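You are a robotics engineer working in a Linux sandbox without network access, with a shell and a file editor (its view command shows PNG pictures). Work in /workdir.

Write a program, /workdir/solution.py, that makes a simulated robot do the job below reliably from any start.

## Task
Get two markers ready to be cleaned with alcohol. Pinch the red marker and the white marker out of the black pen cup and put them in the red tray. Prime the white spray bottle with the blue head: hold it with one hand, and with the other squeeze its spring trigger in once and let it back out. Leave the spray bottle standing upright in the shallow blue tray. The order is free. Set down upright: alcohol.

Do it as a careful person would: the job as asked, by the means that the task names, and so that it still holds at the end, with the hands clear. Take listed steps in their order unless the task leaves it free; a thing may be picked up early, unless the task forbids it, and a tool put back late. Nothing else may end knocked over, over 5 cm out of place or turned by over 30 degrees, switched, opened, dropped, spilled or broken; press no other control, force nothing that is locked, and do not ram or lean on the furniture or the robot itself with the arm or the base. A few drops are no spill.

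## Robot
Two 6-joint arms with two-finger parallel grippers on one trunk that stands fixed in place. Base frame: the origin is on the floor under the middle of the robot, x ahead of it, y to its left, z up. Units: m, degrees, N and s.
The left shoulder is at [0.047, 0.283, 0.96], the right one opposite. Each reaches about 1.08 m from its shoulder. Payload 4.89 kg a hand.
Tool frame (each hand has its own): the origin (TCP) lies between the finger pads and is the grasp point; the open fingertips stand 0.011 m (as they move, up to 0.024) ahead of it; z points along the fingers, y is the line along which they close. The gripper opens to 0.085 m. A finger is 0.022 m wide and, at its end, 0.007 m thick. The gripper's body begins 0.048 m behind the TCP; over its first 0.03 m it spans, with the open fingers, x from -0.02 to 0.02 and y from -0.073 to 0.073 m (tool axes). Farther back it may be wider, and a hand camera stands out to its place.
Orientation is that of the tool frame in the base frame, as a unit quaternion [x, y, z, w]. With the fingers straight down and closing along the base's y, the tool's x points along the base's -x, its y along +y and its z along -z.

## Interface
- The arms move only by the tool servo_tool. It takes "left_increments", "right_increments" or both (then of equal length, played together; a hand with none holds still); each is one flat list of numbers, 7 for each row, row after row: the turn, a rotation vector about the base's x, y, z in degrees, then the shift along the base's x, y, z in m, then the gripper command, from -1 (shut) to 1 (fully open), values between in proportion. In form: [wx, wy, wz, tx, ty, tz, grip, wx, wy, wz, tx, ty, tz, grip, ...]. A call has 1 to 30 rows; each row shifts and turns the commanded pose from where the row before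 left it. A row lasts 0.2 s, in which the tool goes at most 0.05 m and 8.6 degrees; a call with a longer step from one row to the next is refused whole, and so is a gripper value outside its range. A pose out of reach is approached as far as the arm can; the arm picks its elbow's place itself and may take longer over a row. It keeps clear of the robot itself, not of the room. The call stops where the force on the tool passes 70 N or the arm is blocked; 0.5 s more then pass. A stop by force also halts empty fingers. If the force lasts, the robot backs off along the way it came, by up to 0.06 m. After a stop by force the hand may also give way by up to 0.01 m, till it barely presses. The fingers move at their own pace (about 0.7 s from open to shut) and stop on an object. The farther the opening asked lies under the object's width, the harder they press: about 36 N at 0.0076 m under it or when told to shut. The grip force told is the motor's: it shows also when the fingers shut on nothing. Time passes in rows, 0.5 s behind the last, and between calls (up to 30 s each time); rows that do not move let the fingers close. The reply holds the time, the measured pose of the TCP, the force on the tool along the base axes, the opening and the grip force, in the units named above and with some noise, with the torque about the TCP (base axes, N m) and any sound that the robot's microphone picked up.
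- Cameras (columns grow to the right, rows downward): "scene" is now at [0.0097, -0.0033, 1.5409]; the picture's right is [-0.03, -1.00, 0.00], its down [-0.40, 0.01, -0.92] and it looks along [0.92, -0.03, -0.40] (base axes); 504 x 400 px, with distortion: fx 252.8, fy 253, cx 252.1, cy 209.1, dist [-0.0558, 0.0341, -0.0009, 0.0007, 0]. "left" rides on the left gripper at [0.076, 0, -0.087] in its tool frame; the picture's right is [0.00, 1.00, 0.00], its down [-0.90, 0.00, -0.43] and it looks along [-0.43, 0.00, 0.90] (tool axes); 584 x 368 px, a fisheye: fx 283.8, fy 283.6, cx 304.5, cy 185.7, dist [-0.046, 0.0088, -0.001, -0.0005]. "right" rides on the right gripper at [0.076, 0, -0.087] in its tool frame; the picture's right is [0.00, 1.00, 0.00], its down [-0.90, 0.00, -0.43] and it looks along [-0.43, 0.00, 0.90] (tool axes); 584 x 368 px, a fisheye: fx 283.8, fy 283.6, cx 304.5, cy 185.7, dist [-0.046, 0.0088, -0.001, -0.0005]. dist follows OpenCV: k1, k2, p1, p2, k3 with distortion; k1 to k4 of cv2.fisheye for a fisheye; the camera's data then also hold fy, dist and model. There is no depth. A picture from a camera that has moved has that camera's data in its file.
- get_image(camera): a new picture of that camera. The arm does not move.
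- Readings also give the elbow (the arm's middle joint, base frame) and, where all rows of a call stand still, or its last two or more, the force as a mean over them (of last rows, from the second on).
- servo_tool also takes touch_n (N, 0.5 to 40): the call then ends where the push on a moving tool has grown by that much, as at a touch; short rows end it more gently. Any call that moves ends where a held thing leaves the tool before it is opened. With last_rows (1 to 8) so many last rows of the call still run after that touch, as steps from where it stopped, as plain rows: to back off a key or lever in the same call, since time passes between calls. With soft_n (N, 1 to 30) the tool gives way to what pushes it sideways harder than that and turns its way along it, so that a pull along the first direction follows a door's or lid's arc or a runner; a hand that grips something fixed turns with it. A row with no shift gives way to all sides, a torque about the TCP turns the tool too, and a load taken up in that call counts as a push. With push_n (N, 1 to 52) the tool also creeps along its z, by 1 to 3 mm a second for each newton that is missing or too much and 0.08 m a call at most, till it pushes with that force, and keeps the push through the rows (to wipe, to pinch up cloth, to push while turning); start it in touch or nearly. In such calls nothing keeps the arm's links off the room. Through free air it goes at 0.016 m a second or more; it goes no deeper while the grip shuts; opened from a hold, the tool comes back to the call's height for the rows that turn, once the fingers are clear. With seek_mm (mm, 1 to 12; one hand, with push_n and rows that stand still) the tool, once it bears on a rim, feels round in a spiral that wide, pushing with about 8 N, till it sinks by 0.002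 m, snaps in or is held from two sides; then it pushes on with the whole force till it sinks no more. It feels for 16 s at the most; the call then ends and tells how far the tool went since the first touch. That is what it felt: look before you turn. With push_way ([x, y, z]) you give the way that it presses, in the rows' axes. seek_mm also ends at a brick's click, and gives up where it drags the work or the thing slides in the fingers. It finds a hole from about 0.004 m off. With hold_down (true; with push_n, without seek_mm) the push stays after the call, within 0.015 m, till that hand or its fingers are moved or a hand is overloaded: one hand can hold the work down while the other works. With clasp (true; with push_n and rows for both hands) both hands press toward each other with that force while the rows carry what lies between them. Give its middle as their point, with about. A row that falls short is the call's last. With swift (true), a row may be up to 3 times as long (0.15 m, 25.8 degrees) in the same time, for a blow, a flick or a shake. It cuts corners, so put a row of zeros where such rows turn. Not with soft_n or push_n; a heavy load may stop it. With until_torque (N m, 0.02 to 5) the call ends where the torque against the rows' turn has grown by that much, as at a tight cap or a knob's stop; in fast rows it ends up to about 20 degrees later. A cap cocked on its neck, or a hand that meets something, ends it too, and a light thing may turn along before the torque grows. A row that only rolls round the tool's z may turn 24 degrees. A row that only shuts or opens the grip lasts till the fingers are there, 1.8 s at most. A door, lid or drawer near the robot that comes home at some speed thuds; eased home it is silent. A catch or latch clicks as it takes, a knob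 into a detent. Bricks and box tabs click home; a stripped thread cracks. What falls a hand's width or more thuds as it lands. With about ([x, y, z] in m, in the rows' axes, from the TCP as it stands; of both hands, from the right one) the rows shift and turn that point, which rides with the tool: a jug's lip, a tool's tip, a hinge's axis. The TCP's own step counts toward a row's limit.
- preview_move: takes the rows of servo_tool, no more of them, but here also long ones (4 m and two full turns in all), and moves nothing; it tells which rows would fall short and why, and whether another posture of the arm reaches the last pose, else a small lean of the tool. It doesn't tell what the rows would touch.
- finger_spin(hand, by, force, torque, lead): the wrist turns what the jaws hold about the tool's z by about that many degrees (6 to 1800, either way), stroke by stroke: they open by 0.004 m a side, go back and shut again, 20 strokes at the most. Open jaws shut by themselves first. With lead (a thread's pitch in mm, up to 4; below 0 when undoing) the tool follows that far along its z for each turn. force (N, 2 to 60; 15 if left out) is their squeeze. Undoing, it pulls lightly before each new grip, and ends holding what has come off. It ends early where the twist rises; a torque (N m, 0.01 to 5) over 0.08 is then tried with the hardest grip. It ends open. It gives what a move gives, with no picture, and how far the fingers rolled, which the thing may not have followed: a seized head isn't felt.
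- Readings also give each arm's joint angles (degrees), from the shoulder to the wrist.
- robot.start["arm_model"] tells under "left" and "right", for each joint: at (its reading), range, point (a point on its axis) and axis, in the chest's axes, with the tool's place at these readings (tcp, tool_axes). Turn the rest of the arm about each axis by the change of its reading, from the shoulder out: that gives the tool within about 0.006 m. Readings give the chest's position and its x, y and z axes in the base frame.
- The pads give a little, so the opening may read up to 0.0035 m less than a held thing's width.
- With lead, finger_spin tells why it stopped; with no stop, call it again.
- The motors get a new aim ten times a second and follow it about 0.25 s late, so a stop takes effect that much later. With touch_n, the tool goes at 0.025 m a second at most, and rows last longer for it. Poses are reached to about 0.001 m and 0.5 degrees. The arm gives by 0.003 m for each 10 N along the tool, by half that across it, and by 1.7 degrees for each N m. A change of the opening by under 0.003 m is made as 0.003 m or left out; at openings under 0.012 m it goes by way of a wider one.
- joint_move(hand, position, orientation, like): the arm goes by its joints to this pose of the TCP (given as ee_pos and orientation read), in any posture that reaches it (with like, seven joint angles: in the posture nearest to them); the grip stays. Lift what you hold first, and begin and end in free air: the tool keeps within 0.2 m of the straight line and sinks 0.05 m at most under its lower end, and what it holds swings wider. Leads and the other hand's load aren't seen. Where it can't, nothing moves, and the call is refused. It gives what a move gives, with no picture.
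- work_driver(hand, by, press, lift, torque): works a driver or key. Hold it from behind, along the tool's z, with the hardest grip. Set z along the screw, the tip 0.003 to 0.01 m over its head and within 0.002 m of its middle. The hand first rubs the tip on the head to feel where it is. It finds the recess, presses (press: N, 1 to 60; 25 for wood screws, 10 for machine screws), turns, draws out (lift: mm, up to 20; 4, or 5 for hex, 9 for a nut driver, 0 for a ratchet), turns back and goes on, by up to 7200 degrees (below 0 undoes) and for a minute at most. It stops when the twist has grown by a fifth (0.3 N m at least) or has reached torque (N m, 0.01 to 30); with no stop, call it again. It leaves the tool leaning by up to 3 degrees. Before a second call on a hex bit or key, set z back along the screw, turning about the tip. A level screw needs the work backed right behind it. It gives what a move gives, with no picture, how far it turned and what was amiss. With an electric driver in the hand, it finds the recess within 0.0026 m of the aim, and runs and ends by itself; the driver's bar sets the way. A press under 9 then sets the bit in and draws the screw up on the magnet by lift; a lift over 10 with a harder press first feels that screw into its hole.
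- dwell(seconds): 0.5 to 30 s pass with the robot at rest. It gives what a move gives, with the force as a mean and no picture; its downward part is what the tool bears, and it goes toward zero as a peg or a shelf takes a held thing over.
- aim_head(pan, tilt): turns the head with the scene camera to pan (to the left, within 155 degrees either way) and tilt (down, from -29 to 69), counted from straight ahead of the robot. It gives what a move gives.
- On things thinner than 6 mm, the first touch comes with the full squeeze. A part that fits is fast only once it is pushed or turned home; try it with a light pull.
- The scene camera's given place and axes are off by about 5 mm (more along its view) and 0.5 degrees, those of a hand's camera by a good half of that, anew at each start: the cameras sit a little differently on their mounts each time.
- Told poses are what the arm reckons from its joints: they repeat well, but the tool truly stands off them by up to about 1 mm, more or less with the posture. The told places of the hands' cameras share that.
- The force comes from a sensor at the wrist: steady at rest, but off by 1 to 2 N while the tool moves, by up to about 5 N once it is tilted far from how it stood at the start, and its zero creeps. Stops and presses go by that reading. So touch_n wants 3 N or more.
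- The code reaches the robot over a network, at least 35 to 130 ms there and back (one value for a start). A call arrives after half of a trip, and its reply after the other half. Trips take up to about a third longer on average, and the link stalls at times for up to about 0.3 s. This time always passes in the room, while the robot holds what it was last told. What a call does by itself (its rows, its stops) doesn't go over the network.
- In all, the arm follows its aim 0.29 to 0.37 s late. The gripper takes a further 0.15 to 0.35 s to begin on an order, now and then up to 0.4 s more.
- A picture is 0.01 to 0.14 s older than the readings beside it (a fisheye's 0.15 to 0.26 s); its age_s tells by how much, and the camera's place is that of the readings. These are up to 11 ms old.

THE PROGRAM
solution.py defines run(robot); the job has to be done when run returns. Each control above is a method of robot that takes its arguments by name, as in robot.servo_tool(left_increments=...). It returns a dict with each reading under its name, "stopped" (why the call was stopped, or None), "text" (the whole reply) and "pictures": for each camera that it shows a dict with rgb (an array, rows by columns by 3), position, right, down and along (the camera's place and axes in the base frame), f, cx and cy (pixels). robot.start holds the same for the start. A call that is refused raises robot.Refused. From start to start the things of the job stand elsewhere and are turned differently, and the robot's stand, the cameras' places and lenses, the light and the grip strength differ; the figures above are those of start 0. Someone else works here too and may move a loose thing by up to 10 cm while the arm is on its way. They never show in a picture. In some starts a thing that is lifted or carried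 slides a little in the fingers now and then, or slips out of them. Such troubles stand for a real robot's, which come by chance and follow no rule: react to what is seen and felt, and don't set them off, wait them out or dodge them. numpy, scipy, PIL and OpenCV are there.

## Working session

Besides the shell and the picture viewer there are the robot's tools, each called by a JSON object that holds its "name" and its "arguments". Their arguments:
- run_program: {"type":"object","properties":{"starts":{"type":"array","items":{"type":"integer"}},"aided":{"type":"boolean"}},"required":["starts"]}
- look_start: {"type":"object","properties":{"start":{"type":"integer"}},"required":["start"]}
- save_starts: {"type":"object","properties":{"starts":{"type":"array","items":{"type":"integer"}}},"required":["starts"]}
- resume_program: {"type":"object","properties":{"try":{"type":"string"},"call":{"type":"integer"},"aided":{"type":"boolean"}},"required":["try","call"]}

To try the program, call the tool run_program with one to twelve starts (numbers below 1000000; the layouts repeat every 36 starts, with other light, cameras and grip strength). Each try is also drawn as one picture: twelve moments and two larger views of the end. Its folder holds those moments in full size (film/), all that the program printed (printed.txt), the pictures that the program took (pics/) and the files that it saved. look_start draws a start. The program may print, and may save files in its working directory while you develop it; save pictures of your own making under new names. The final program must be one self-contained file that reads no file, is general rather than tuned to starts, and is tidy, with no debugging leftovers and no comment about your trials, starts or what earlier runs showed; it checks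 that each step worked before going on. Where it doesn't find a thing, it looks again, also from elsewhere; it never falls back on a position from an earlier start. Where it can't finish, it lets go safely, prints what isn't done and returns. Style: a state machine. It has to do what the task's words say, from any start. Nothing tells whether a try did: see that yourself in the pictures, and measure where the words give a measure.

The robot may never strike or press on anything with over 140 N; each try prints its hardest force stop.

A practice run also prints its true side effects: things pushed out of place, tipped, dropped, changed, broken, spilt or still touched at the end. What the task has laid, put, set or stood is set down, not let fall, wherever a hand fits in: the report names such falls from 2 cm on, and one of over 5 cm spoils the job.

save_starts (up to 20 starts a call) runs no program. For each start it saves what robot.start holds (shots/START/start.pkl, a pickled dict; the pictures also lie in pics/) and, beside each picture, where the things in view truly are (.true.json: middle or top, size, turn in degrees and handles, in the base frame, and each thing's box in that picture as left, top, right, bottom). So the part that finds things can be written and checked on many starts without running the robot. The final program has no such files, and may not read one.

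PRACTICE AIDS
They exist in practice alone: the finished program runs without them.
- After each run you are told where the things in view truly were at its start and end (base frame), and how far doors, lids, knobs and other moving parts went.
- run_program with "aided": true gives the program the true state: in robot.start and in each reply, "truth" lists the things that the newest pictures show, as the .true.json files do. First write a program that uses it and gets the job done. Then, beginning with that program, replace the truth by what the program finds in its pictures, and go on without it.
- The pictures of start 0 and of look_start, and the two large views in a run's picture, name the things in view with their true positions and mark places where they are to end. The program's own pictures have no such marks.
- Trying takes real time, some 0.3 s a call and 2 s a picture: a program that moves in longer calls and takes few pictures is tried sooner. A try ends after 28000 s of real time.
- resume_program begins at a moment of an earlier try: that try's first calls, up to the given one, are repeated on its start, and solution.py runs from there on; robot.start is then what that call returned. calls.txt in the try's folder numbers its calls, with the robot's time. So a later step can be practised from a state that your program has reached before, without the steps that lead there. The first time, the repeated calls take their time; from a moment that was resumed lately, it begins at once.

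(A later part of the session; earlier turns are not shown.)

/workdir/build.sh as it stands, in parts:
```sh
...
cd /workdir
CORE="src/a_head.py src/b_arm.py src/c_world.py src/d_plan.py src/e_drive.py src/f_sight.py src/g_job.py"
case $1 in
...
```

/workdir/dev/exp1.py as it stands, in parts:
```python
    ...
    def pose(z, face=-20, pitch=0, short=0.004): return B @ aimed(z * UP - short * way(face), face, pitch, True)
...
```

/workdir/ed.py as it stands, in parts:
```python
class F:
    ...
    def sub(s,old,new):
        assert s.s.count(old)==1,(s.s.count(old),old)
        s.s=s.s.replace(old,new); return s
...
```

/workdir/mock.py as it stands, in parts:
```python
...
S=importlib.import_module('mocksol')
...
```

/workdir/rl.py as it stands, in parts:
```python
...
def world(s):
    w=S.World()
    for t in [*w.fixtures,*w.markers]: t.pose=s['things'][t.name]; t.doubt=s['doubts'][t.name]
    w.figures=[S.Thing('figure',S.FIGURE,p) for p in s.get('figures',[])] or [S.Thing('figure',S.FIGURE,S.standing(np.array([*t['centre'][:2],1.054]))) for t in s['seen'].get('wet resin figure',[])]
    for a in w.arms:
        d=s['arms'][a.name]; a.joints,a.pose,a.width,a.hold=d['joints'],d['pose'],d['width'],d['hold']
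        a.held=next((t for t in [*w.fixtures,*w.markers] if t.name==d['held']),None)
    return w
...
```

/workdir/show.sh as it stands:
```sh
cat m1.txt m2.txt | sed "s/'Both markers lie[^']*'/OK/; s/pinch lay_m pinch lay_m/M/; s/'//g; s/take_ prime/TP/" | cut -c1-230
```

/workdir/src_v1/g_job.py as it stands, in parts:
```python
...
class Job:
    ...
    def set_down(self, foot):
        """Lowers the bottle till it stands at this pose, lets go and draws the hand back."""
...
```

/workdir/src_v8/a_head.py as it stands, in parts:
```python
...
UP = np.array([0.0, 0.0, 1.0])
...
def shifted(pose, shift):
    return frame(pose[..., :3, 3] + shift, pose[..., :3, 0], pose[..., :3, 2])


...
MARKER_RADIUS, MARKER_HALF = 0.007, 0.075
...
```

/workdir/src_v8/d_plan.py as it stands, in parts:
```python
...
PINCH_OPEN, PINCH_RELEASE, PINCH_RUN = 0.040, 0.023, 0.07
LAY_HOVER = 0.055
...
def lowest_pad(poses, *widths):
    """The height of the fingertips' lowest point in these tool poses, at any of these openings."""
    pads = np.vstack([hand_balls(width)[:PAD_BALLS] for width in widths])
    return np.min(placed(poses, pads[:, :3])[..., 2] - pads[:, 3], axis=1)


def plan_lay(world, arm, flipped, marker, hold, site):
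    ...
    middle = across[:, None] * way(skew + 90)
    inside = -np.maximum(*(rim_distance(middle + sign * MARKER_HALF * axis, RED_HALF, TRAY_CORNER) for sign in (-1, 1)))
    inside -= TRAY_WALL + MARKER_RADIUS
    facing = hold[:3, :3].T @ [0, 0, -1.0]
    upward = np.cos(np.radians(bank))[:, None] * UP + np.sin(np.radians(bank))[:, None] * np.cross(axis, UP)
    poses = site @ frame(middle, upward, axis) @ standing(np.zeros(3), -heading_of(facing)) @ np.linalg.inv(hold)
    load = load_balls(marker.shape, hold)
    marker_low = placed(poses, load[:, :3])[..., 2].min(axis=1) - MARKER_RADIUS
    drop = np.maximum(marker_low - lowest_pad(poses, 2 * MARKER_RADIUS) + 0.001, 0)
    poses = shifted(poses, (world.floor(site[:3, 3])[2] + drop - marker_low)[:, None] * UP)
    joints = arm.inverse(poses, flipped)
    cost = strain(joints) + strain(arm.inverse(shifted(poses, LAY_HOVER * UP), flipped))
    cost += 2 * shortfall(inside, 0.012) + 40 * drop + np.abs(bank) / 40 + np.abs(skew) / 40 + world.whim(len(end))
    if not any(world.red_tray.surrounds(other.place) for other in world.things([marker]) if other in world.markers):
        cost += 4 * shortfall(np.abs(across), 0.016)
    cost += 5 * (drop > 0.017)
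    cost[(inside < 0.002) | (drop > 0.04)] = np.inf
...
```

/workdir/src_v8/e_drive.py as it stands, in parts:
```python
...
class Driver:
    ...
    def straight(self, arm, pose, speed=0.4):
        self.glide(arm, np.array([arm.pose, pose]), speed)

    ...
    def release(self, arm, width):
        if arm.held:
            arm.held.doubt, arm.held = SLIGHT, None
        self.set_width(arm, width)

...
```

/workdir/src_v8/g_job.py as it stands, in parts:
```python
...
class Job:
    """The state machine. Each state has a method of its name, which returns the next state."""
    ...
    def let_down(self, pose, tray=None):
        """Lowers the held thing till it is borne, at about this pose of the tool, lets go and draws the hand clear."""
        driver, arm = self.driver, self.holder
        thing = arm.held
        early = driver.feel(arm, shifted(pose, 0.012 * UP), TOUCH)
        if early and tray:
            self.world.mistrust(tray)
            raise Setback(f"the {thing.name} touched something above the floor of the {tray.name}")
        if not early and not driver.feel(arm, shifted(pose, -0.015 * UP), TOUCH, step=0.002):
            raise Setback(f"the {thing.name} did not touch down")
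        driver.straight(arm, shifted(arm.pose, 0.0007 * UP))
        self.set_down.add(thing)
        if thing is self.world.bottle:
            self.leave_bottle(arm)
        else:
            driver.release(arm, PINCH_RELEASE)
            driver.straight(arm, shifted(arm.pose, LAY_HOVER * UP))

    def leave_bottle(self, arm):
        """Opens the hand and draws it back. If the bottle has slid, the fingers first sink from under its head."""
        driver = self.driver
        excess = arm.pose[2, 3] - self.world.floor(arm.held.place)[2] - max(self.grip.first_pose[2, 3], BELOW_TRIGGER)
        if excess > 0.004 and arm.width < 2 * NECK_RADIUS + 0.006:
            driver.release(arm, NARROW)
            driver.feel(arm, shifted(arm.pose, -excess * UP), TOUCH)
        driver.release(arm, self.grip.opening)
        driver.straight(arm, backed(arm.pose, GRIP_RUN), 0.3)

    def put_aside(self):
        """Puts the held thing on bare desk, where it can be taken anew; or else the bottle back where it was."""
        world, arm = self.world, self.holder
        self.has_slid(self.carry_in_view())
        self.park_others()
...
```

```bash
cd /workdir && python3 - <<'E'
from ed import F
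with F('src/d_plan.py') as f:
    f.sub("drop = np.maximum(marker_low - lowest_pad(poses, 2 * MARKER_RADIUS) + 0.001, 0)",
          "drop = np.maximum(marker_low - lowest_pad(poses, 2 * MARKER_RADIUS, PINCH_RELEASE) + 0.001, 0)")
with F('src/g_job.py') as f:
    f.sub('''        driver.straight(arm, shifted(arm.pose, 0.0007 * UP))
        self.set_down.add(thing)
        if thing is self.world.bottle:
            self.leave_bottle(arm)
        else:
            driver.release(arm, PINCH_RELEASE)
            driver.straight(arm, shifted(arm.pose, LAY_HOVER * UP))

    def leave_bottle(self, arm):
        """Opens the hand and draws it back. If the bottle has slid, the fingers first sink from under its head."""
        driver = self.driver
''','''        if thing is self.world.bottle:
            self.leave_bottle(arm)
        else:
            self.leave_marker(arm)

    def leave_marker(self, arm):
        """Eases the hand up, so that the lower finger does not drag on the floor, opens it and draws it clear."""
        driver = self.driver
        sink = abs(arm.pose[2, 1]) * (PINCH_RELEASE - arm.width) / 2
        driver.straight(arm, shifted(arm.pose, (0.0015 + sink) * UP))
        self.set_down.add(arm.held)
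        driver.release(arm, PINCH_RELEASE)
        driver.straight(arm, shifted(arm.pose, LAY_HOVER * UP))

    def leave_bottle(self, arm):
        """Opens the hand and draws it back. If the bottle has slid, the fingers first sink from under its head."""
        driver = self.driver
        driver.straight(arm, shifted(arm.pose, 0.0007 * UP))
        self.set_down.add(arm.held)
''')
E
./build.sh mock; sed -n 1,200p mock.py | grep -n "drop\|fall" | head; cat build.sh
```

```text
#!/bin/bash
cd /workdir
CORE="src/a_head.py src/b_arm.py src/c_world.py src/d_plan.py src/e_drive.py src/f_sight.py src/g_job.py"
case $1 in
mock) cat $CORE dev/logged.py dev/truth_eyes.py dev/tail.py > mocksol.py;;
dev) cat $CORE dev/logged.py dev/watch.py dev/tail.py $2 > solution.py;;
final) cat $CORE > solution.py;;
esac
```

```bash
cd /workdir && cat dev/logged.py | head -70; sed -n 1,40p mock.py
```

```text
# ---- development only
import pickle, json
LOG = open("log.txt", "w") if __name__ != "mocksol" else None
def log(*a):
    print(*a, file=LOG, flush=True)
def true_bottle(seen):
    t = seen["alcohol sprayer"][0]; c = np.array(t["centre"])
    if "pose" in t: return t["pose"]
    if "alcohol sprayer trigger" not in seen or t["tilt"] < 1:
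        return standing(c - 0.106 * UP - 0.010 * way(t["yaw"] + 180), t["yaw"] + 180)
    g = seen["alcohol sprayer trigger"][0]
    R = Rotation.align_vectors([unit(np.array(g["axis"])), unit(g["pivot"] - c)], [[0, 1, 0], unit(np.array([0.026, 0, 0.079]))])[0].as_matrix()
    return frame(c - R @ [0.010, 0, 0.106], R[:, 0], R[:, 2])
class Logged:
    def __init__(s, robot):
        s._r = robot; s.start = robot.start; s.Refused = robot.Refused; s.n = 0; s.truth = robot.start.get("truth"); s.prev = set(); s.seen = {}; s.world = None
        s.keep(s.truth)
    def keep(s, truth):
        by = {}
        for t in truth or []:
            if "top" in t and not any("centre" in u and u["name"] == t["name"] for u in truth): t = dict(t, centre=t["top"])
            if "centre" in t: by.setdefault(t["name"], []).append(t)
        for k, v in by.items():
            if len(v) >= len(s.seen.get(k, [])) or k not in ("marker pen", "wet resin figure"): s.seen[k] = v
            else:
                old = list(s.seen[k])
                for t in v:
                    i = int(np.argmin([np.linalg.norm(np.subtract(u["centre"], t["centre"])) for u in old])); old.pop(i)
                s.seen[k] = v + old
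    def __getattr__(s, name):
        f = getattr(s._r, name)
        def call(**kw):
            r = s.reply = f(**kw); s.n += 1
            s.truth = r.get("truth"); s.keep(s.truth)
            line_ = f"  [{s.n}] {name} " + (kw.get("camera", "") if name == "get_image" else f"t={r['t']} {[(k[0], len(v) // 7) for k, v in kw.items() if k.endswith('increments')]} L{r['left_ee_pos']} {r['left_grip_width']}/{r['left_grip_force']} R{r['right_ee_pos']} {r['right_grip_width']}/{r['right_grip_force']} {(r['stopped'] or '').split(';')[0]}")
            ch = []
            held = [a for a in s.world.arms if a.held] if s.world else []
            for t in s.truth or []:
                if "centre" not in t: continue
                key = (t["name"], tuple(t["centre"]), t.get("yaw"), t.get("tilt"), t.get("now"))
                if key not in s.prev and "trigger" not in t["name"] or (t.get("now") or 0) > 1:
                    ch.append(f"{t['name'][:9]} {t['centre']} y{t.get('yaw')} t{t.get('tilt')} {t.get('now', '')}")
                s.prev.add(key)
            if held and name != "get_image" and s.seen:
                a = held[0]; R = Rotation.from_quat(r[a.name + "_orientation"]).as_matrix(); p = np.array(r[a.name + "_ee_pos"])
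                mid = (a.hold @ [0.010, 0, 0.106, 1] if a.held.shape is BOTTLE else a.hold[:, 3])[:3]
                rel = min(((np.array(t["centre"]) - p) @ R - mid for t in s.seen["alcohol sprayer" if a.held.shape is BOTTLE else "marker pen"]), key=np.linalg.norm)
                ch.append(f"HOLD {np.rint(rel * 1000).astype(int).tolist()} F{r[a.name + '_wrist_force']}")
            log(line_ + ("\n        " + " | ".join(ch) if ch else ""))
            extra = [l for l in r.get("text", "").split("\n") if "sound" in l or "heard" in l or "micro" in l]
            if extra: log("        TEXT", extra, [k for k in r if "left" not in k and "right" not in k])
            return r
        return call
"""A kinematic stand-in for the robot, to try the planner offline."""
import sys, pickle, json, io, contextlib, time, numpy as np, importlib
from scipy.spatial.transform import Rotation as Rot
S=importlib.import_module('mocksol')
import kin
def layout(n):
    d=pickle.load(open(f'/workdir/shots/{n}/start.pkl','rb')); T={}
    for c in ['scene','left','right']:
        for t in json.load(open(f'/workdir/shots/{n}/pics/000_{c}.true.json'))['things']:
            if 'trigger' in t['name']: continue
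            t=dict(t)
            if 'top' in t: t['centre']=[*t['top'][:2],1.062]; t['tilt']=0
            T[(t['name'],tuple(np.round(t['centre'][:2],3)))]=t
    T=[t for t in T.values() if t['name']!='wet resin figure']
    return d,T
EXTRA=json.load(open('/workdir/extra.json'))
import os; LIE=int(os.environ.get('LIE',0))
class Mock:
    mock=True
    class Refused(Exception): pass
    def __init__(s,n,rng=None):
        d,T=layout(n); s.trace={}; s.t=0; s.pan=d['head pan, tilt'][0]
        T=[t for t in T if t['name'] not in('tape roll',) and not(t['name']=='marker pen' and t['tilt']>5)]
        for t in EXTRA.get(str(n),[]):
            if not any(u['name']==t['name'] for u in T): T.append(t)
        s.T=T
        if not any(t['name']=='pen cup' for t in T):
            m=min((t for t in T if t['name']=='marker pen'),key=lambda t:t['centre'][0]); T.append(dict(name='pen cup',centre=[m['centre'][0]+0.007,m['centre'][1]-0.012,1.097],yaw=0,tilt=0))
        tray=[t for t in T if t['name']=='drip tray'][0]
        for a in (-0.06,0.04):
            T.append(dict(name='wet resin figure',centre=list(np.array(tray['centre'])+a*S.way(tray['yaw'])),yaw=0,tilt=0))
        b=s.b=[t for t in T if t['name']=='alcohol sprayer'][0]; b['pose']=S.true_bottle({'alcohol sprayer':[dict(b,tilt=0)]})
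        if LIE:
            rng=np.random.default_rng(n+LIE*100); others=[t for t in T if t['name'] in('red tray','drip tray','pen cup')]
            shapes={'red tray':S.tray_shape('red',S.RED_HALF,.035),'drip tray':S.tray_shape('red',S.BLUE_HALF,.025),'pen cup':S.CUP}
            th=[S.Thing('',shapes[t['name']],S.standing(np.array([*t['centre'][:2],1.05]),t['yaw'])) for t in others]
            cup=np.array([t for t in others if t['name']=='pen cup'][0]['centre']); turn=-45 if cup[1]<-0.2 else 0
            while True:
                c=np.array((b if rng.random()<.5 else tray)['centre']); s.rest=rng.integers(4)
                P=S.standing(np.array([*(c[:2]+rng.uniform(-.09,.09,2)),1.05]),rng.uniform(0,360))@S.BOTTLE_LYING[s.rest]
```

```bash
cd /workdir && cat > /tmp/drops.py <<'E'
import sys; sys.path.insert(0,'/workdir')
import os; os.chdir('/workdir')
import numpy as np, mocksol as S
orig=S.Job.leave_marker
def lm(self,arm):
    m=arm.held; P=arm.pose
    sink=abs(P[2,1])*(S.PINCH_RELEASE-arm.width)/2
    low=S.lowest_pad(P[None],2*S.MARKER_RADIUS)[0]
    open(f'/tmp/drops_{os.getpid()}.txt','a').write(f"{(m.lowest-low+sink+0.0015)*1000:.1f} {sink*1000:.1f}\n")
    return orig(self,arm)
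S.Job.leave_marker=lm
import runpy
runpy.run_path('/workdir/mock.py',run_name='__main__')
E
rm -f /tmp/drops_*.txt; export OMP_NUM_THREADS=1; (python3 /tmp/drops.py $(seq 0 17) > m1.txt & python3 /tmp/drops.py $(seq 18 35) > m2.txt; wait); bash show.sh | grep -c OK; cat /tmp/drops_*.txt | sort -n | tr '\n' ';'
```

```text
36
2.0 0.0;7.2 0.0;7.2 0.0;7.2 0.0;7.2 0.0;7.2 0.0;7.2 0.0;7.2 0.0;7.2 0.0;7.2 0.0;7.2 0.0;7.2 0.0;7.2 0.0;7.2 0.0;7.2 0.0;7.2 0.0;7.2 0.0;7.2 0.0;7.2 0.0;7.2 0.0;7.2 0.0;7.2 0.0;7.2 0.0;7.2 0.0;7.2 0.0;7.2 0.0;7.2 0.0;7.2 0.0;7.2 0.0;7.2 0.0;7.2 0.0;7.2 0.0;7.2 0.0;7.2 0.0;7.2 0.0;7.2 0.0;7.2 0.0;7.2 0.0;7.2 0.0;7.2 0.0;7.3 0.0;7.3 0.0;7.3 0.0;7.3 0.0;7.3 0.0;7.3 0.0;7.3 0.0;7.3 0.0;7.3 0.0;7.3 0.0;7.3 0.0;7.3 0.0;7.3 0.0;7.3 0.0;7.3 0.0;7.3 0.0;7.3 0.0;7.3 0.0;7.3 0.0;7.3 0.0;7.3 0.0;7.3 0.0;7.3 0.0;7.3 0.0;7.3 0.0;7.3 0.0;7.3 0.0;7.7 0.0;7.7 0.0;7.7 0.0;7.7 0.0;11.0 1.2;
```

```bash
cd /workdir && ./build.sh final && awk 'length>120' solution.py | wc -l && cp -r src src_v9 && cp solution.py final_v9.py
```

```text
0
```

{"name": "run_program", "arguments": {"starts": [147,148,149,150,151,152,153,154,155,156,157,158]}}

```text
start 147: the program ran to its end; ended at 447 s after 151 calls; force stops 0; side effects: none; picture: runs/046_start147/film.png
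truly, at the start (base frame, m): alcohol sprayer middle [0.88, -0.111, 1.156], turned 176.0 degrees; drip tray top [0.812, -0.486, 1.054], turned 149.0 degrees; marker pen middle [0.824, 0.13, 1.129], turned 0.0 degrees; red tray middle [0.62, 0.381, 1.067], turned -136.0 degrees; marker pen middle [0.803, 0.142, 1.129], turned 0.0 degrees
truly, at the end (base frame, m): alcohol sprayer middle [0.811, -0.501, 1.16], turned -144.0 degrees; alcohol sprayer trigger middle [0.836, -0.484, 1.221], turned to -0.0 degrees (shut 0.0, open 20.0); drip tray top [0.812, -0.486, 1.054], turned 149.0 degrees; marker pen middle [0.604, 0.394, 1.061], turned 136.0 degrees; red tray middle [0.62, 0.381, 1.067], turned -136.0 degrees; marker pen middle [0.629, 0.368, 1.061], turned -47.0 degrees
truly, parts that move: alcohol sprayer trigger turns from 0 (shut) to 20 (open) degrees: -0 at the start, -0 to 20 on the way, -0 at the end
Both markers lie in the red tray, and the primed spray bottle stands in the blue tray.

start 148: the program ran to its end; ended at 521 s after 174 calls; force stops 0; side effects: none; picture: runs/046_start148/film.png
truly, at the start (base frame, m): alcohol sprayer middle [0.97, 0.206, 1.156], turned -82.0 degrees; alcohol sprayer trigger middle [0.966, 0.236, 1.217], turned to -0.0 degrees (shut 0.0, open 20.0); marker pen middle [0.874, 0.18, 1.129], turned 0.0 degrees; red tray middle [0.796, 0.39, 1.067], turned -170.0 degrees; marker pen middle [0.853, 0.192, 1.129], turned 0.0 degrees
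truly, at the end (base frame, m): alcohol sprayer middle [0.977, -0.258, 1.16], turned -15.0 degrees; alcohol sprayer trigger middle [0.948, -0.25, 1.221], turned to -0.0 degrees (shut 0.0, open 20.0); drip tray top [0.995, -0.253, 1.054], turned 68.0 degrees; marker pen middle [0.793, 0.406, 1.061], turned -81.0 degrees; red tray middle [0.796, 0.39, 1.067], turned -170.0 degrees; marker pen middle [0.799, 0.367, 1.061], turned -82.0 degrees
truly, parts that move: alcohol sprayer trigger turns from 0 (shut) to 20 (open) degrees: -0 at the start, -0 to 20 on the way, -0 at the end
Both markers lie in the red tray, and the primed spray bottle stands in the blue tray.

start 149: the program ran to its end; ended at 656 s after 209 calls; force stops 0; side effects: none; picture: runs/046_start149/film.png
truly, at the start (base frame, m): alcohol sprayer middle [0.989, 0.047, 1.156], turned 1.0 degrees; alcohol sprayer trigger middle [0.959, 0.046, 1.217], turned to -0.0 degrees (shut 0.0, open 20.0); drip tray top [0.781, -0.42, 1.054], turned -19.0 degrees; marker pen middle [0.774, 0.18, 1.129], turned 0.0 degrees; red tray middle [0.736, 0.387, 1.067], turned 154.0 degrees; marker pen middle [0.753, 0.192, 1.129], turned 0.0 degrees
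truly, at the end (base frame, m): alcohol sprayer middle [0.766, -0.425, 1.16], turned 70.0 degrees; alcohol sprayer trigger middle [0.756, -0.453, 1.221], turned to -0.0 degrees (shut 0.0, open 20.0); drip tray top [0.781, -0.42, 1.054], turned -20.0 degrees; marker pen middle [0.738, 0.396, 1.061], turned 65.0 degrees; red tray middle [0.736, 0.387, 1.067], turned 154.0 degrees; marker pen middle [0.724, 0.367, 1.061], turned -117.0 degrees
truly, parts that move: alcohol sprayer trigger turns from 0 (shut) to 20 (open) degrees: -0 at the start, -0 to 20 on the way, -0 at the end
Both markers lie in the red tray, and the primed spray bottle stands in the blue tray.

start 150: the program ran to its end; ended at 555 s after 184 calls; force stops 0; side effects: none; picture: runs/046_start150/film.png
truly, at the start (base frame, m): alcohol sprayer middle [0.79, -0.043, 1.156], turned -65.0 degrees; alcohol sprayer trigger middle [0.778, -0.015, 1.217], turned to -0.0 degrees (shut 0.0, open 20.0); drip tray top [0.692, -0.22, 1.054], turned -17.0 degrees; marker pen middle [0.774, 0.18, 1.129], turned 0.0 degrees; red tray middle [0.572, 0.371, 1.067], turned 8.0 degrees; marker pen middle [0.753, 0.192, 1.129], turned 0.0 degrees; wet resin figure middle [0.635, -0.202, 1.08], turned 163.0 degrees; drip tray middle [0.692, -0.22, 1.062], turned -17.0 degrees; wet resin figure middle [0.73, -0.232, 1.08], turned 163.0 degrees
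truly, at the end (base frame, m): alcohol sprayer middle [0.7, -0.193, 1.16], turned -130.0 degrees; alcohol sprayer trigger middle [0.719, -0.17, 1.221], turned to -0.0 degrees (shut 0.0, open 20.0); drip tray top [0.692, -0.22, 1.054], turned -17.0 degrees; marker pen middle [0.569, 0.392, 1.061], turned 95.0 degrees; red tray middle [0.572, 0.371, 1.067], turned 7.0 degrees; marker pen middle [0.576, 0.355, 1.061], turned 98.0 degrees
truly, parts that move: alcohol sprayer trigger turns from 0 (shut) to 20 (open) degrees: -0 at the start, -0 to 20 on the way, -0 at the end
Both markers lie in the red tray, and the primed spray bottle stands in the blue tray.

start 151: the program ran to its end; ended at 527 s after 178 calls; force stops 0; side effects: none; picture: runs/046_start151/film.png
truly, at the start (base frame, m): alcohol sprayer middle [0.89, -0.069, 1.156], turned 74.0 degrees; alcohol sprayer trigger middle [0.882, -0.098, 1.217], turned to -0.0 degrees (shut 0.0, open 20.0); drip tray top [0.95, -0.278, 1.054], turned 125.0 degrees; marker pen middle [0.774, 0.13, 1.129], turned 0.0 degrees; red tray middle [0.687, 0.404, 1.067], turned -30.0 degrees; marker pen middle [0.753, 0.142, 1.129], turned 0.0 degrees
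truly, at the end (base frame, m): alcohol sprayer middle [0.947, -0.293, 1.16], turned 34.0 degrees; alcohol sprayer trigger middle [0.922, -0.31, 1.221], turned to -0.0 degrees (shut 0.0, open 20.0); drip tray top [0.95, -0.278, 1.054], turned 125.0 degrees; marker pen middle [0.694, 0.42, 1.061], turned 66.0 degrees; red tray middle [0.687, 0.404, 1.067], turned -30.0 degrees; marker pen middle [0.677, 0.387, 1.061], turned -121.0 degrees
truly, parts that move: alcohol sprayer trigger turns from 0 (shut) to 20 (open) degrees: -0 at the start, -0 to 20 on the way, -0 at the end
Both markers lie in the red tray, and the primed spray bottle stands in the blue tray.

start 152: the program ran to its end; ended at 421 s after 148 calls; force stops 0; side effects: none; picture: runs/046_start152/film.png
truly, at the start (base frame, m): alcohol sprayer middle [0.809, -0.085, 1.156], turned 62.0 degrees; alcohol sprayer trigger middle [0.795, -0.112, 1.217], turned to -0.0 degrees (shut 0.0, open 20.0); drip tray top [0.701, -0.292, 1.054], turned -80.0 degrees; marker pen middle [0.874, 0.13, 1.129], turned 0.0 degrees; red tray middle [0.735, 0.447, 1.067], turned 66.0 degrees; marker pen middle [0.853, 0.142, 1.129], turned 0.0 degrees; wet resin figure middle [0.691, -0.233, 1.08], turned 100.0 degrees; drip tray middle [0.701, -0.292, 1.062], turned -80.0 degrees; wet resin figure middle [0.708, -0.331, 1.08], turned 100.0 degrees
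truly, at the end (base frame, m): alcohol sprayer middle [0.693, -0.283, 1.16], turned 10.0 degrees; alcohol sprayer trigger middle [0.664, -0.289, 1.221], turned to -0.0 degrees (shut 0.0, open 20.0); drip tray top [0.701, -0.292, 1.054], turned -80.0 degrees; marker pen middle [0.725, 0.449, 1.061], turned 157.0 degrees; red tray middle [0.735, 0.447, 1.067], turned 66.0 degrees; marker pen middle [0.751, 0.439, 1.061], turned -23.0 degrees
truly, parts that move: alcohol sprayer trigger turns from 0 (shut) to 20 (open) degrees: -0 at the start, -0 to 20 on the way, -0 at the end
Both markers lie in the red tray, and the primed spray bottle stands in the blue tray.

start 153: the program ran to its end; ended at 446 s after 153 calls; force stops 0; side effects: none; picture: runs/046_start153/film.png
truly, at the start (base frame, m): alcohol sprayer middle [0.618, 0.014, 1.156], turned -162.0 degrees; drip tray top [0.752, -0.476, 1.054], turned -17.0 degrees; marker pen middle [0.774, 0.13, 1.129], turned 0.0 degrees; red tray middle [0.844, 0.491, 1.067], turned 43.0 degrees; marker pen middle [0.753, 0.142, 1.129], turned 0.0 degrees
truly, at the end (base frame, m): alcohol sprayer middle [0.76, -0.448, 1.16], turned -160.0 degrees; alcohol sprayer trigger middle [0.788, -0.438, 1.221], turned to -0.0 degrees (shut 0.0, open 20.0); drip tray top [0.752, -0.476, 1.054], turned -17.0 degrees; marker pen middle [0.831, 0.502, 1.061], turned -50.0 degrees; red tray middle [0.844, 0.491, 1.067], turned 43.0 degrees; marker pen middle [0.857, 0.474, 1.061], turned -49.0 degrees
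truly, parts that move: alcohol sprayer trigger turns from 0 (shut) to 20 (open) degrees: -0 at the start, -0 to 20 on the way, -0 at the end
Both markers lie in the red tray, and the primed spray bottle stands in the blue tray.

start 154: the program ran to its end; ended at 531 s after 179 calls; force stops 0; side effects: none; picture: runs/046_start154/film.png
truly, at the start (base frame, m): alcohol sprayer middle [1.003, -0.151, 1.156], turned 175.0 degrees; drip tray top [0.822, -0.161, 1.054], turned -95.0 degrees; marker pen middle [0.824, 0.13, 1.129], turned 0.0 degrees; red tray middle [0.603, 0.321, 1.067], turned -60.0 degrees; marker pen middle [0.803, 0.142, 1.129], turned 0.0 degrees
truly, at the end (base frame, m): alcohol sprayer middle [0.832, -0.152, 1.16], turned 176.0 degrees; alcohol sprayer trigger middle [0.862, -0.154, 1.221], turned to -0.0 degrees (shut 0.0, open 20.0); drip tray top [0.822, -0.161, 1.054], turned -95.0 degrees; marker pen middle [0.588, 0.312, 1.061], turned -151.0 degrees; red tray middle [0.603, 0.321, 1.067], turned -61.0 degrees; marker pen middle [0.618, 0.329, 1.061], turned 29.0 degrees
truly, parts that move: alcohol sprayer trigger turns from 0 (shut) to 20 (open) degrees: -0 at the start, -0 to 20 on the way, -0 at the end
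Both markers lie in the red tray, and the primed spray bottle stands in the blue tray.

start 155: the program ran to its end; ended at 539 s after 181 calls; force stops 0; side effects: none; picture: runs/046_start155/film.png
truly, at the start (base frame, m): alcohol sprayer middle [0.909, 0.225, 1.156], turned -102.0 degrees; drip tray top [0.725, -0.295, 1.054], turned -160.0 degrees; marker pen middle [0.824, 0.18, 1.129], turned 0.0 degrees; red tray middle [0.709, 0.376, 1.067], turned -128.0 degrees; marker pen middle [0.803, 0.192, 1.129], turned 0.0 degrees; pen cup middle [0.81, 0.18, 1.097], turned 0.0 degrees; wet resin figure middle [0.687, -0.309, 1.08], turned 20.0 degrees
truly, at the end (base frame, m): alcohol sprayer middle [0.73, -0.284, 1.16], turned 126.0 degrees; alcohol sprayer trigger middle [0.748, -0.308, 1.221], turned to -0.0 degrees (shut 0.0, open 20.0); drip tray top [0.725, -0.295, 1.054], turned -160.0 degrees; marker pen middle [0.689, 0.389, 1.061], turned -40.0 degrees; red tray middle [0.709, 0.376, 1.067], turned -128.0 degrees; marker pen middle [0.726, 0.361, 1.061], turned -40.0 degrees
truly, parts that move: alcohol sprayer trigger turns from 0 (shut) to 20 (open) degrees: -0 at the start, -0 to 20 on the way, -0 at the end
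Both markers lie in the red tray, and the primed spray bottle stands in the blue tray.

start 156: the program ran to its end; ended at 500 s after 175 calls; force stops 0; side effects: none; picture: runs/046_start156/film.png
truly, at the start (base frame, m): alcohol sprayer middle [0.421, -0.461, 1.156], turned -88.0 degrees; alcohol sprayer trigger middle [0.42, -0.431, 1.217], turned to -0.0 degrees (shut 0.0, open 20.0); drip tray top [0.55, -0.824, 1.054], turned -92.0 degrees; marker pen middle [0.675, -0.42, 1.129], turned -45.0 degrees; red tray middle [0.95, -0.233, 1.067], turned -13.0 degrees; marker pen middle [0.668, -0.396, 1.129], turned -45.0 degrees; wet resin figure middle [0.553, -0.764, 1.08], turned 88.0 degrees; pen cup middle [0.665, -0.41, 1.097], turned -45.0 degrees; drip tray middle [0.55, -0.824, 1.062], turned -92.0 degrees; wet resin figure middle [0.549, -0.864, 1.08], turned 88.0 degrees
truly, at the end (base frame, m): alcohol sprayer middle [0.564, -0.819, 1.16], turned -32.0 degrees; alcohol sprayer trigger middle [0.539, -0.804, 1.221], turned to -0.0 degrees (shut 0.0, open 20.0); drip tray top [0.55, -0.824, 1.054], turned -92.0 degrees; marker pen middle [0.952, -0.217, 1.061], turned 77.0 degrees; red tray middle [0.95, -0.233, 1.067], turned -13.0 degrees; marker pen middle [0.943, -0.256, 1.061], turned 73.0 degrees
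truly, parts that move: alcohol sprayer trigger turns from 0 (shut) to 20 (open) degrees: -0 at the start, -0 to 20 on the way, -0 at the end
Both markers lie in the red tray, and the primed spray bottle stands in the blue tray.

start 157: the program ran to its end; ended at 563 s after 179 calls; force stops 0; side effects: none; picture: runs/046_start157/film.png
truly, at the start (base frame, m): alcohol sprayer middle [0.944, 0.038, 1.156], turned -5.0 degrees; alcohol sprayer trigger middle [0.914, 0.041, 1.217], turned to -0.0 degrees (shut 0.0, open 20.0); drip tray top [0.672, -0.152, 1.054], turned -108.0 degrees; marker pen middle [0.874, 0.13, 1.129], turned 0.0 degrees; red tray middle [0.956, 0.338, 1.067], turned -153.0 degrees; marker pen middle [0.853, 0.142, 1.129], turned 0.0 degrees; wet resin figure middle [0.659, -0.19, 1.08], turned 72.0 degrees; wet resin figure middle [0.691, -0.095, 1.08], turned 72.0 degrees; drip tray middle [0.672, -0.152, 1.062], turned -108.0 degrees
truly, at the end (base frame, m): alcohol sprayer middle [0.664, -0.138, 1.16], turned -26.0 degrees; alcohol sprayer trigger middle [0.637, -0.125, 1.221], turned to -0.0 degrees (shut 0.0, open 20.0); drip tray top [0.672, -0.152, 1.054], turned -108.0 degrees; marker pen middle [0.944, 0.36, 1.061], turned -62.0 degrees; red tray middle [0.956, 0.338, 1.067], turned -153.0 degrees; marker pen middle [0.965, 0.319, 1.061], turned -63.0 degrees
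truly, parts that move: alcohol sprayer trigger turns from 0 (shut) to 20 (open) degrees: -0 at the start, -0 to 20 on the way, -0 at the end
Both markers lie in the red tray, and the primed spray bottle stands in the blue tray.

start 158: the program ran to its end; ended at 411 s after 146 calls; force stops 0; side effects: none; picture: runs/046_start158/film.png
truly, at the start (base frame, m): alcohol sprayer middle [0.636, 0.068, 1.156], turned 47.0 degrees; alcohol sprayer trigger middle [0.615, 0.046, 1.217], turned to -0.0 degrees (shut 0.0, open 20.0); marker pen middle [0.774, 0.18, 1.129], turned 0.0 degrees; red tray middle [0.783, 0.432, 1.067], turned 96.0 degrees; marker pen middle [0.753, 0.192, 1.129], turned 0.0 degrees; pen cup middle [0.76, 0.18, 1.097], turned 0.0 degrees
truly, at the end (base frame, m): alcohol sprayer middle [0.865, -0.221, 1.16], turned -18.0 degrees; alcohol sprayer trigger middle [0.837, -0.212, 1.221], turned to -0.0 degrees (shut 0.0, open 20.0); drip tray top [0.884, -0.239, 1.054], turned -123.0 degrees; marker pen middle [0.803, 0.431, 1.061], turned 4.0 degrees; red tray middle [0.783, 0.433, 1.067], turned 96.0 degrees; marker pen middle [0.761, 0.426, 1.061], turned 6.0 degrees
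truly, parts that move: alcohol sprayer trigger turns from 0 (shut) to 20 (open) degrees: -0 at the start, -0 to 20 on the way, -0 at the end
Both markers lie in the red tray, and the primed spray bottle stands in the blue tray.
```

```bash
cd /workdir && cat src/a_head.py src/b_arm.py
```

```text
"""Lays the red and the white marker in the red tray, primes the spray bottle and stands it in the blue tray.

The head camera finds the things roughly; the hand cameras measure them by fitting their outlines. Every move is
planned on a model of the arms and of what stands on the desk. The job itself is the state machine in Job.
Units are m, degrees and N; a pose is a 4 x 4 matrix in the base frame.
"""
import copy
import itertools
from collections import namedtuple
from contextlib import suppress
from enum import Enum, auto
from functools import cached_property

import cv2
import numpy as np
from scipy import ndimage, optimize
from scipy.spatial.distance import cdist
from scipy.spatial.transform import Rotation, Slerp

DESK = 1.05
UP = np.array([0.0, 0.0, 1.0])


class Setback(Exception):
    """A step did not work out; the job takes stock and goes on."""


# ---------------------------------------------------------------- geometry

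def unit(vector):
    return vector / np.maximum(np.linalg.norm(vector, axis=-1, keepdims=True), 1e-12)


def dot(a, b):
    return np.sum(a * b, axis=-1)


def triple(x, y, z):
    return np.stack(np.broadcast_arrays(x, y, z), axis=-1).astype(float)


def way(heading, pitch=0.0):
    """The direction with this heading that points down by pitch."""
    heading, pitch = np.radians(heading), np.radians(pitch)
    return triple(np.cos(heading) * np.cos(pitch), np.sin(heading) * np.cos(pitch), -np.sin(pitch))


def heading_of(vector):
    return np.degrees(np.arctan2(vector[..., 1], vector[..., 0]))


def frame(origin, x, z):
    origin, x, z = np.broadcast_arrays(origin, x, z)
    pose = np.zeros(origin.shape[:-1] + (4, 4))
    pose[..., :3, :] = np.stack([x, np.cross(z, x), z, origin], axis=-1)
    pose[..., 3, 3] = 1.0
    return pose


def standing(origin, yaw=0.0):
    return frame(origin, way(yaw), UP)


def aimed(origin, heading, pitch, camera_up):
    """A tool pose whose fingers close along a level line."""
    return frame(origin, way(heading, pitch - 90.0) * (1 if camera_up else -1), way(heading, pitch))


def twist(steps):
    """Poses for rows of a shift and a rotation vector."""
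    axes = Rotation.from_rotvec(steps[..., 3:], degrees=True).as_matrix()
    return frame(steps[..., :3], axes[..., 0], axes[..., 2])


def shifted(pose, shift):
    return frame(pose[..., :3, 3] + shift, pose[..., :3, 0], pose[..., :3, 2])


def backed(pose, distance):
    return shifted(pose, -distance * pose[..., :3, 2])


def placed(pose, points):
    return points @ np.swapaxes(pose[..., :3, :3], -1, -2) + pose[..., None, :3, 3]


def turn_between(a, b):
    return Rotation.from_matrix(b[..., :3, :3] @ np.swapaxes(a[..., :3, :3], -1, -2)).as_rotvec(degrees=True)


def apart(a, b):
    """The distance and the angle between two poses."""
    return np.linalg.norm(b[..., :3, 3] - a[..., :3, 3], axis=-1), np.linalg.norm(turn_between(a, b), axis=-1)


def line(a, b, spacing=0.012):
    """Poses on the straight way from a to b."""
    distance, angle = apart(a, b)
    share = np.linspace(0, 1, int(max(distance / spacing, angle / 4)) + 2)[:, None]
    axes = Rotation.from_rotvec(share * turn_between(a, b), degrees=True).as_matrix() @ a[:3, :3]
    return frame(a[:3, 3] + share * (b[:3, 3] - a[:3, 3]), axes[:, :, 0], axes[:, :, 2])


def combinations(*values):
    return [grid.ravel() for grid in np.meshgrid(*values, indexing="ij")]


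def balls(xs, ys, zs, radius):
    return np.column_stack(combinations(xs, ys, zs, [radius]))


def rim_distance(points, half, corner):
    """Signed distance, seen from above, from a rounded rectangle about the origin."""
    over = np.abs(points[..., :2]) - np.asarray(half) + corner
    return np.linalg.norm(np.maximum(over, 0), axis=-1) + np.minimum(over.max(axis=-1), 0) - corner


def ring(half, corner, z, x=0.0):
    """Points round a level rounded rectangle."""
    out = way(np.arange(9, 360, 18.0))
    return corner * out + np.sign(out) * [half[0] - corner, half[1] - corner, 0] + [x, 0, z]


# ---------------------------------------------------------------- the things

Prism = namedtuple("Prism", "half corner low high x wall", defaults=(0.0, None))
Part = namedtuple("Part", "colour corners probes")


class Shape:
    """Prisms to keep clear of, convex parts that show in one colour, and balls that stand for it in the hand.

    A screen is a piece of the thing itself that may hide its parts.
    """

    def __init__(self, prisms, parts=(), load=None, screens=()):
        self.prisms, self.parts, self.load, self.screens = prisms, parts, load, screens
        self.corners = np.vstack([ring(p.half, p.corner, z, p.x) for p in prisms for z in (p.low, p.high)])

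    def offset(self, a, b):
        """How far the shape stands out of one of these poses when it takes the other."""
        return cdist(placed(a, self.corners), placed(b, self.corners)).min(axis=1).max()


def rod(radius, low, high, wall=None):
    return Prism((radius, radius), radius, low, high, wall=wall)


def turned(*profile):
    """The corners of a round part, from pairs of radius and height."""
    return np.vstack([ring((radius, radius), radius, z) for radius, z in profile])


def boxed(half, corner, *profile):
    """The corners of a part with a rounded rectangle for a plan, from pairs of inset and height."""
    return np.vstack([ring(np.subtract(half, inset), max(corner - inset, 0.002), z) for inset, z in profile])


def slab(outline, half_width):
    return np.array([(x, y, z) for x, z in outline for y in (-half_width, half_width)])


def marker_shape(colour):
    return Shape([rod(MARKER_RADIUS, -MARKER_HALF, MARKER_HALF)],
                 [Part(colour, turned((0.0064, -MARKER_HALF), (0.0064, MARKER_HALF)), 72)],
                 balls([0], [0], np.linspace(-0.069, 0.069, 24), MARKER_RADIUS))


def tray_shape(colour, half, height):
    return Shape([Prism(half, TRAY_CORNER, 0, height, wall=TRAY_WALL)],
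                 [Part(colour, boxed(half, TRAY_CORNER, (0.003, 0), (0, height)), 64)])


MARKER_RADIUS, MARKER_HALF = 0.007, 0.075
CUP_RADIUS, CUP_HEIGHT = 0.045, 0.095
BOTTLE_HALF, BODY_HALF, BODY_CORNER, NECK_RADIUS = 0.106, (0.033, 0.025), 0.007, 0.015
FIGURE_RADIUS, FIGURE_HEIGHT = 0.017, 0.052
RED_HALF, BLUE_HALF = (0.100, 0.065), (0.120, 0.070)
TRAY_CORNER, TRAY_WALL, TRAY_FLOOR = 0.018, 0.004, 0.004

# A marker's origin is its middle and its z runs along it. The other things have theirs in the middle of the foot.
CUP = Shape([rod(CUP_RADIUS, 0, CUP_HEIGHT, wall=0.004)],
            [Part("black", turned((CUP_RADIUS, 0), (CUP_RADIUS, CUP_HEIGHT)), 48)])
FIGURE = Shape([rod(FIGURE_RADIUS, 0, FIGURE_HEIGHT)],
               [Part("grey", turned((0.017, 0), (0.017, 0.005), (0.009, 0.015)), 24),
                Part("grey", turned((0.0135, 0.035), (0.0135, 0.048)), 16)])
TRUNK = Shape([Prism((0.14, 0.14), 0.08, 0, 1.65)])
# The bottle's x runs toward the nozzle.
NOZZLE = Shape([Prism((0.0055, 0.009), 0.002, 0.192, 0.210, 0.0535)])
BOTTLE = Shape([Prism(BODY_HALF, BODY_CORNER, 0, 0.103), rod(NECK_RADIUS, 0.1, 0.18),
                Prism((0.050, 0.012), 0.002, 0.179, 0.212, 0.009), Prism((0.011, 0.012), 0.002, 0.168, 0.18, -0.029),
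                Prism((0.006, 0.007), 0.002, 0.142, 0.186, 0.041)],
               [Part("blue", slab([(-0.033, 0.200), (-0.024, 0.209), (0.042, 0.212), (0.045, 0.209), (0.045, 0.190),
                                   (0.012, 0.181), (-0.017, 0.179), (-0.038, 0.179)], 0.012), 48),
                Part("blue", slab([(-0.040, 0.170), (-0.037, 0.168), (-0.017, 0.179), (-0.033, 0.200)], 0.012), 12),
                Part("white", boxed(BODY_HALF, BODY_CORNER, (0.003, 0), (0, 0.005), (0, 0.09), (0.006, 0.102)), 32),
                Part("white", turned((NECK_RADIUS, 0.124), (NECK_RADIUS, 0.167)), 12)],
               np.vstack([balls([-0.022, 0, 0.022], [-0.014, 0.014], [0.012, 0.04, 0.065, 0.09], 0.013),
                          balls([0], [0], [0.125, 0.155], 0.018), balls([0.041], [0], [0.15, 0.17], 0.008),
                          balls([-0.022, 0, 0.022, 0.042], [0], [0.196], 0.018)]), [NOZZLE])
# The bottle may lie on either side, on its back or on its nozzle.
BOTTLE_LYING = [frame(triple(0, 0, BODY_HALF[1]), way(side), way(0)) for side in (90, -90)]
BOTTLE_LYING += [frame(triple(0, 0, BODY_HALF[0]), way(0, side - rise), way(0, -rise))
                 for side, rise in ((-90, 2.4), (90, 7.4))]


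class Thing:
    """A thing on the desk. Its pose is None while it is not found, and its doubt tells how far off that may be."""

    def __init__(self, name, shape, pose=None, doubt=0.0):
        self.name, self.shape, self.pose, self.doubt = name, shape, pose, doubt
        self.score, self.misses = 0.0, []  # How well it fitted when measured, and where it was looked for in vain.

    @property
    def measured(self):
        return self.pose is not None and not self.doubt

    @property
    def place(self):
        return self.pose[:3, 3]

    @property
    def middle(self):
        return np.mean(self.bounds(), axis=0)

    @property
    def upright(self):
        return self.pose[2, 2] > 0.99

    @property
    def lowest(self):
        return self.bounds()[0][2] + self.doubt

    def local(self, points):
        return (points - self.place) @ self.pose[:3, :3]

    def bounds(self):
        corners = placed(self.pose, self.shape.corners)
        return corners.min(axis=0) - self.doubt, corners.max(axis=0) + self.doubt

    def surrounds(self, points):
        """Which points lie, seen from above, within the rim of this tray or cup."""
        return self.pose is not None and rim_distance(self.local(points), *self.shape.prisms[0][:2]) < 0

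    def distance(self, points):
        points = self.local(points)
        nearest = np.inf
        for prism in self.shape.prisms:
            side = rim_distance(points - [prism.x, 0, 0], prism.half, prism.corner)
            if prism.wall:
                side = np.abs(side + prism.wall / 2) - prism.wall / 2
            end = np.maximum(prism.low - points[..., 2], points[..., 2] - prism.high)
            outside = np.hypot(np.maximum(side, 0), np.maximum(end, 0))
            nearest = np.minimum(nearest, outside + np.minimum(np.maximum(side, end), 0))
        return nearest - self.doubt


class Desk:
    """A map of the desk: its edge, the bare wood, and the rest of its top, where low clutter may lie."""
    CELL, CLUTTER = 0.01, 0.025
    CORNER = np.array([-0.5, -1.6])
    POINTS = triple(*np.meshgrid(CORNER[0] + CELL * np.arange(210), CORNER[1] + CELL * np.arange(320),
                                 indexing="ij"), DESK)

    def __init__(self, top, bare):
        self.beyond = self.CELL * (ndimage.distance_transform_edt(~top) - ndimage.distance_transform_edt(top))
        self.room = self.CELL * ndimage.distance_transform_edt(bare)
        self.clutter = self.CLUTTER * ndimage.binary_dilation(~bare & (self.beyond < -0.02), iterations=4)

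    def read(self, layer, points):
        cell = np.rint((points[..., :2] - self.CORNER) / self.CELL).astype(int)
        return layer[np.clip(cell[..., 0], 0, layer.shape[0] - 1), np.clip(cell[..., 1], 0, layer.shape[1] - 1)]

    def distance(self, points, wary=False):
        beyond, above = self.read(self.beyond, points), points[..., 2] - DESK - wary * self.read(self.clutter, points)
        return np.where(beyond > 0, np.hypot(beyond, np.maximum(above, 0)), above)


# ---------------------------------------------------------------- the arms

OPEN = 0.085
MOUNT = np.array([0.06, 0.42, 0.96])
UPPER_ARM, FOREARM, SIDE_STEP, WRIST, HAND = 0.425, 0.392, 0.134, 0.100, 0.242
JOINT_RANGE = np.array([[-120, 120], [-60, 100], [10, 155], [-62, 268], [-170, 170], [-171, 171]], float)
WRIST_LOCK = 12.0
# How far the hand may swing to the side before it meets the forearm, by the angles of the other two wrist joints.
FOLD_BY_TIP = [-65, 5, 25, 45, 65, 220, 245, 270], [10, 114, 130, 144, 155, 155, 142, 130]
FOLD_BY_ROLL = [15, 25, 85, 105], [155, 142, 142, 155]
CAMERA_AT, CAMERA_TILT = np.array([0.076, 0.0, -0.087]), 25.5
PAD_BALLS, INNER_BALLS = 30, 18
MARKER_SAG, BOTTLE_SAG = 0.025, 0.05

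# An arm has two postures. With the wrist flipped, the hand lies level close over the desk, its camera on top.
REST = {False: np.array([-15.0, -10, 45, 35, 90, 0]), True: np.array([-15.0, -10, 60, -40, -90, 0])}
GATE = {False: np.array([-35.0, -10, 60, 0, 25, 0]), True: np.array([-35.0, -10, 60, 0, -25, 0])}


def fingertip(width):
    """How far the fingertips stand ahead of the TCP at this opening."""
    return np.sqrt(0.0571 ** 2 - (width / 2 - 0.005) ** 2) - 0.032


def hand_balls(width):
    """Balls that fill the hand, in the tool frame: fingers, palm, camera and barrel."""
    tip, sides = fingertip(width), np.array([-1, 1])
    knuckle = np.array([0.050 + 0.13 * width, -0.068 - 0.2 * width])
    links = np.linspace([width / 2 + 0.013, tip - 0.045], knuckle, 4)
    pads = balls([-0.007, 0, 0.007], sides * (width / 2 + 0.004), tip - np.linspace(0.004, 0.034, 5), 0.004)
    return np.vstack([pads,
                      *[balls([-0.009, 0.009], sides * y, [z], 0.011) for y, z in links],
                      balls([0], [-0.03, 0, 0.03], [-0.068, -0.092], 0.020),
                      [[0.082, 0, -0.102, 0.023], [0.052, 0, -0.117, 0.014]],
                      balls([0], [0], np.linspace(-0.262, -0.128, 6), 0.044)])


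def joint_room(joints):
    """How far the joints are from their ends, from a locked wrist, and from folding the hand onto the arm."""
    tip, side, roll = np.split(joints[..., 3:], 3, axis=-1)
    fold = np.minimum(np.interp(np.where(side < 0, 190 - tip, tip), *FOLD_BY_TIP),
                      np.interp(np.sign(side) * roll % 180, *FOLD_BY_ROLL))
    return np.concatenate([joints - JOINT_RANGE[:, 0], JOINT_RANGE[:, 1] - joints,
                           np.abs(side) - WRIST_LOCK, fold - np.abs(side)], axis=-1)


def strain(joints):
    """A cost that grows as the joints run out of room."""
    return np.nan_to_num(np.sum(np.maximum(1 - joint_room(joints) / 20, 0) ** 2, axis=-1), nan=np.inf)


class Cloud:
    """An obstacle made of balls."""

    def __init__(self, centres, radii):
        self.centres, self.radii = centres, radii

    def bounds(self):
        return (self.centres - self.radii[:, None]).min(axis=0), (self.centres + self.radii[:, None]).max(axis=0)

    def distance(self, points):
        return (cdist(points, self.centres) - self.radii).min(axis=1)


class Arm:
    """The model and the last readings of one arm. The right arm is the mirror image of the left."""

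    def __init__(self, name):
        self.name = name
        self.mirror = np.array([1.0, 1.0 if name == "left" else -1.0, 1.0])
        self.mount = MOUNT * self.mirror
        self.joints = self.pose = self.width = None
        self.asked_width = OPEN
        self.held = self.held_width = None
        self.hold = self.slide_way = None  # How the held thing sits, and which way it may slide, in the tool frame.

    def update(self, reply):
        reading = {key[len(self.name) + 1:]: value for key, value in reply.items() if key.startswith(self.name)}
        axes = Rotation.from_quat(reading["orientation"]).as_matrix()
        self.pose = frame(np.array(reading["ee_pos"]), axes[:, 0], axes[:, 2])
        self.joints = np.delete(reading["joint angles"], 2)
        self.width = reading["grip_width"]
        if self.held:
            self.held.pose = self.pose @ self.hold

    @property
    def flipped(self):
        return bool(self.joints[4] < 0)

    @property
    def load(self):
        return load_balls(self.held.shape, self.hold) if self.held else None

    @property
    def sag(self):
        """How far the load may slide down in the fingers unnoticed; it is carried that much higher over things."""
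        return BOTTLE_SAG if self.held and self.held.shape is BOTTLE else MARKER_SAG

    def chain(self, joints):
        """The tool pose, and the links as (from, to, radius, number of balls), for rows of joint angles."""
        swing, lean, bend, tip, side, roll = np.moveaxis(np.asarray(joints, float), -1, 0)
        across = way(90 - swing)
        upper, fore, link, down = (way(-swing, angle) for angle in
                                   (lean - 90, lean + bend - 90, lean + bend - tip, lean + bend - tip + 90))
        side, roll = np.radians(side)[..., None], np.radians(roll)[..., None]
        z = np.sin(side) * down - np.cos(side) * across
        x = np.sin(roll) * np.cross(z, link) - np.cos(roll) * link
        elbow = MOUNT + UPPER_ARM * upper
        end = elbow + FOREARM * fore
        wrist = end - SIDE_STEP * across
        links = [(MOUNT + 0.12 * upper - 0.138 * across, elbow - 0.138 * across, 0.056, 7),
                 (elbow - 0.155 * across, elbow - 0.01 * across, 0.062, 4),
                 (elbow - 0.007 * across, end - 0.007 * across, 0.046, 10),
                 (end + 0.012 * across, wrist, 0.047, 5),
                 (wrist - 0.02 * link, wrist + WRIST * link, 0.047, 4)]
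        tool = frame((wrist + WRIST * link + HAND * z) * self.mirror, x * self.mirror, z * self.mirror)
        return tool, [(a * self.mirror, b * self.mirror, radius, count) for a, b, radius, count in links]

    def forward(self, joints):
        return self.chain(joints)[0]

    def inverse(self, pose, flipped):
        """The joint angles for tool poses in this posture; NaN where there are none."""
        x, z, origin = (pose[..., :3, column] * self.mirror for column in (0, 2, 3))
        centre = origin - HAND * z - MOUNT
        sign = -1 if flipped else 1
        with np.errstate(invalid="ignore"):
            heading = heading_of(centre) + np.degrees(np.arcsin(SIDE_STEP / np.hypot(centre[..., 0], centre[..., 1])))
            ahead, across = way(heading), way(heading + 90)
            side = sign * np.arccos(np.clip(-dot(z, across), -1, 1))
            slope = np.degrees(np.arctan2(sign * dot(z, ahead), sign * z[..., 2])) - 180
            link = way(heading, slope)
            wrist = centre - WRIST * link
            out, up = dot(wrist, ahead), wrist[..., 2]
            bend = np.arccos((out ** 2 + up ** 2 - UPPER_ARM ** 2 - FOREARM ** 2) / (2 * UPPER_ARM * FOREARM))
            lean = np.arctan2(out, up) - np.arctan2(FOREARM * np.sin(bend), UPPER_ARM + FOREARM * np.cos(bend))
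            tip = (np.degrees(lean + bend) - slope + 77) % 360 - 77
            roll = np.arctan2(dot(x, np.cross(z, link)), -dot(x, link))
            joints = np.stack([-heading, *np.degrees([lean, bend]), tip, *np.degrees([side, roll])], axis=-1)
            return np.where(np.all(joint_room(joints) > 0, axis=-1, keepdims=True), joints, np.nan)

    def body(self, joints, width, load=None):
        """Centres and radii of the balls that fill the links, the hand and its load, and how many are the links'."""
        tool, links = self.chain(joints)
        hand = hand_balls(width) if load is None else np.vstack([hand_balls(width), load])
        centres = [np.linspace(a, b, count, axis=-2) for a, b, _, count in links]
        radii = np.concatenate([np.full(count, radius) for _, _, radius, count in links])
        return np.concatenate(centres + [placed(tool, hand[:, :3])], axis=-2), np.append(radii, hand[:, 3]), len(radii)

    def cloud(self, joints=None, width=None, load=None):
        """The room that the arm takes up, as it stands or at rows of joint angles."""
        joints = np.atleast_2d(self.joints if joints is None else joints)
        centres, radii, _ = self.body(joints, self.width if width is None else width, load)
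        return Cloud(centres.reshape(-1, 3), np.tile(radii, len(joints)))


def load_balls(shape, hold):
    return np.column_stack([placed(hold, shape.load[:, :3]), shape.load[:, 3]])
```

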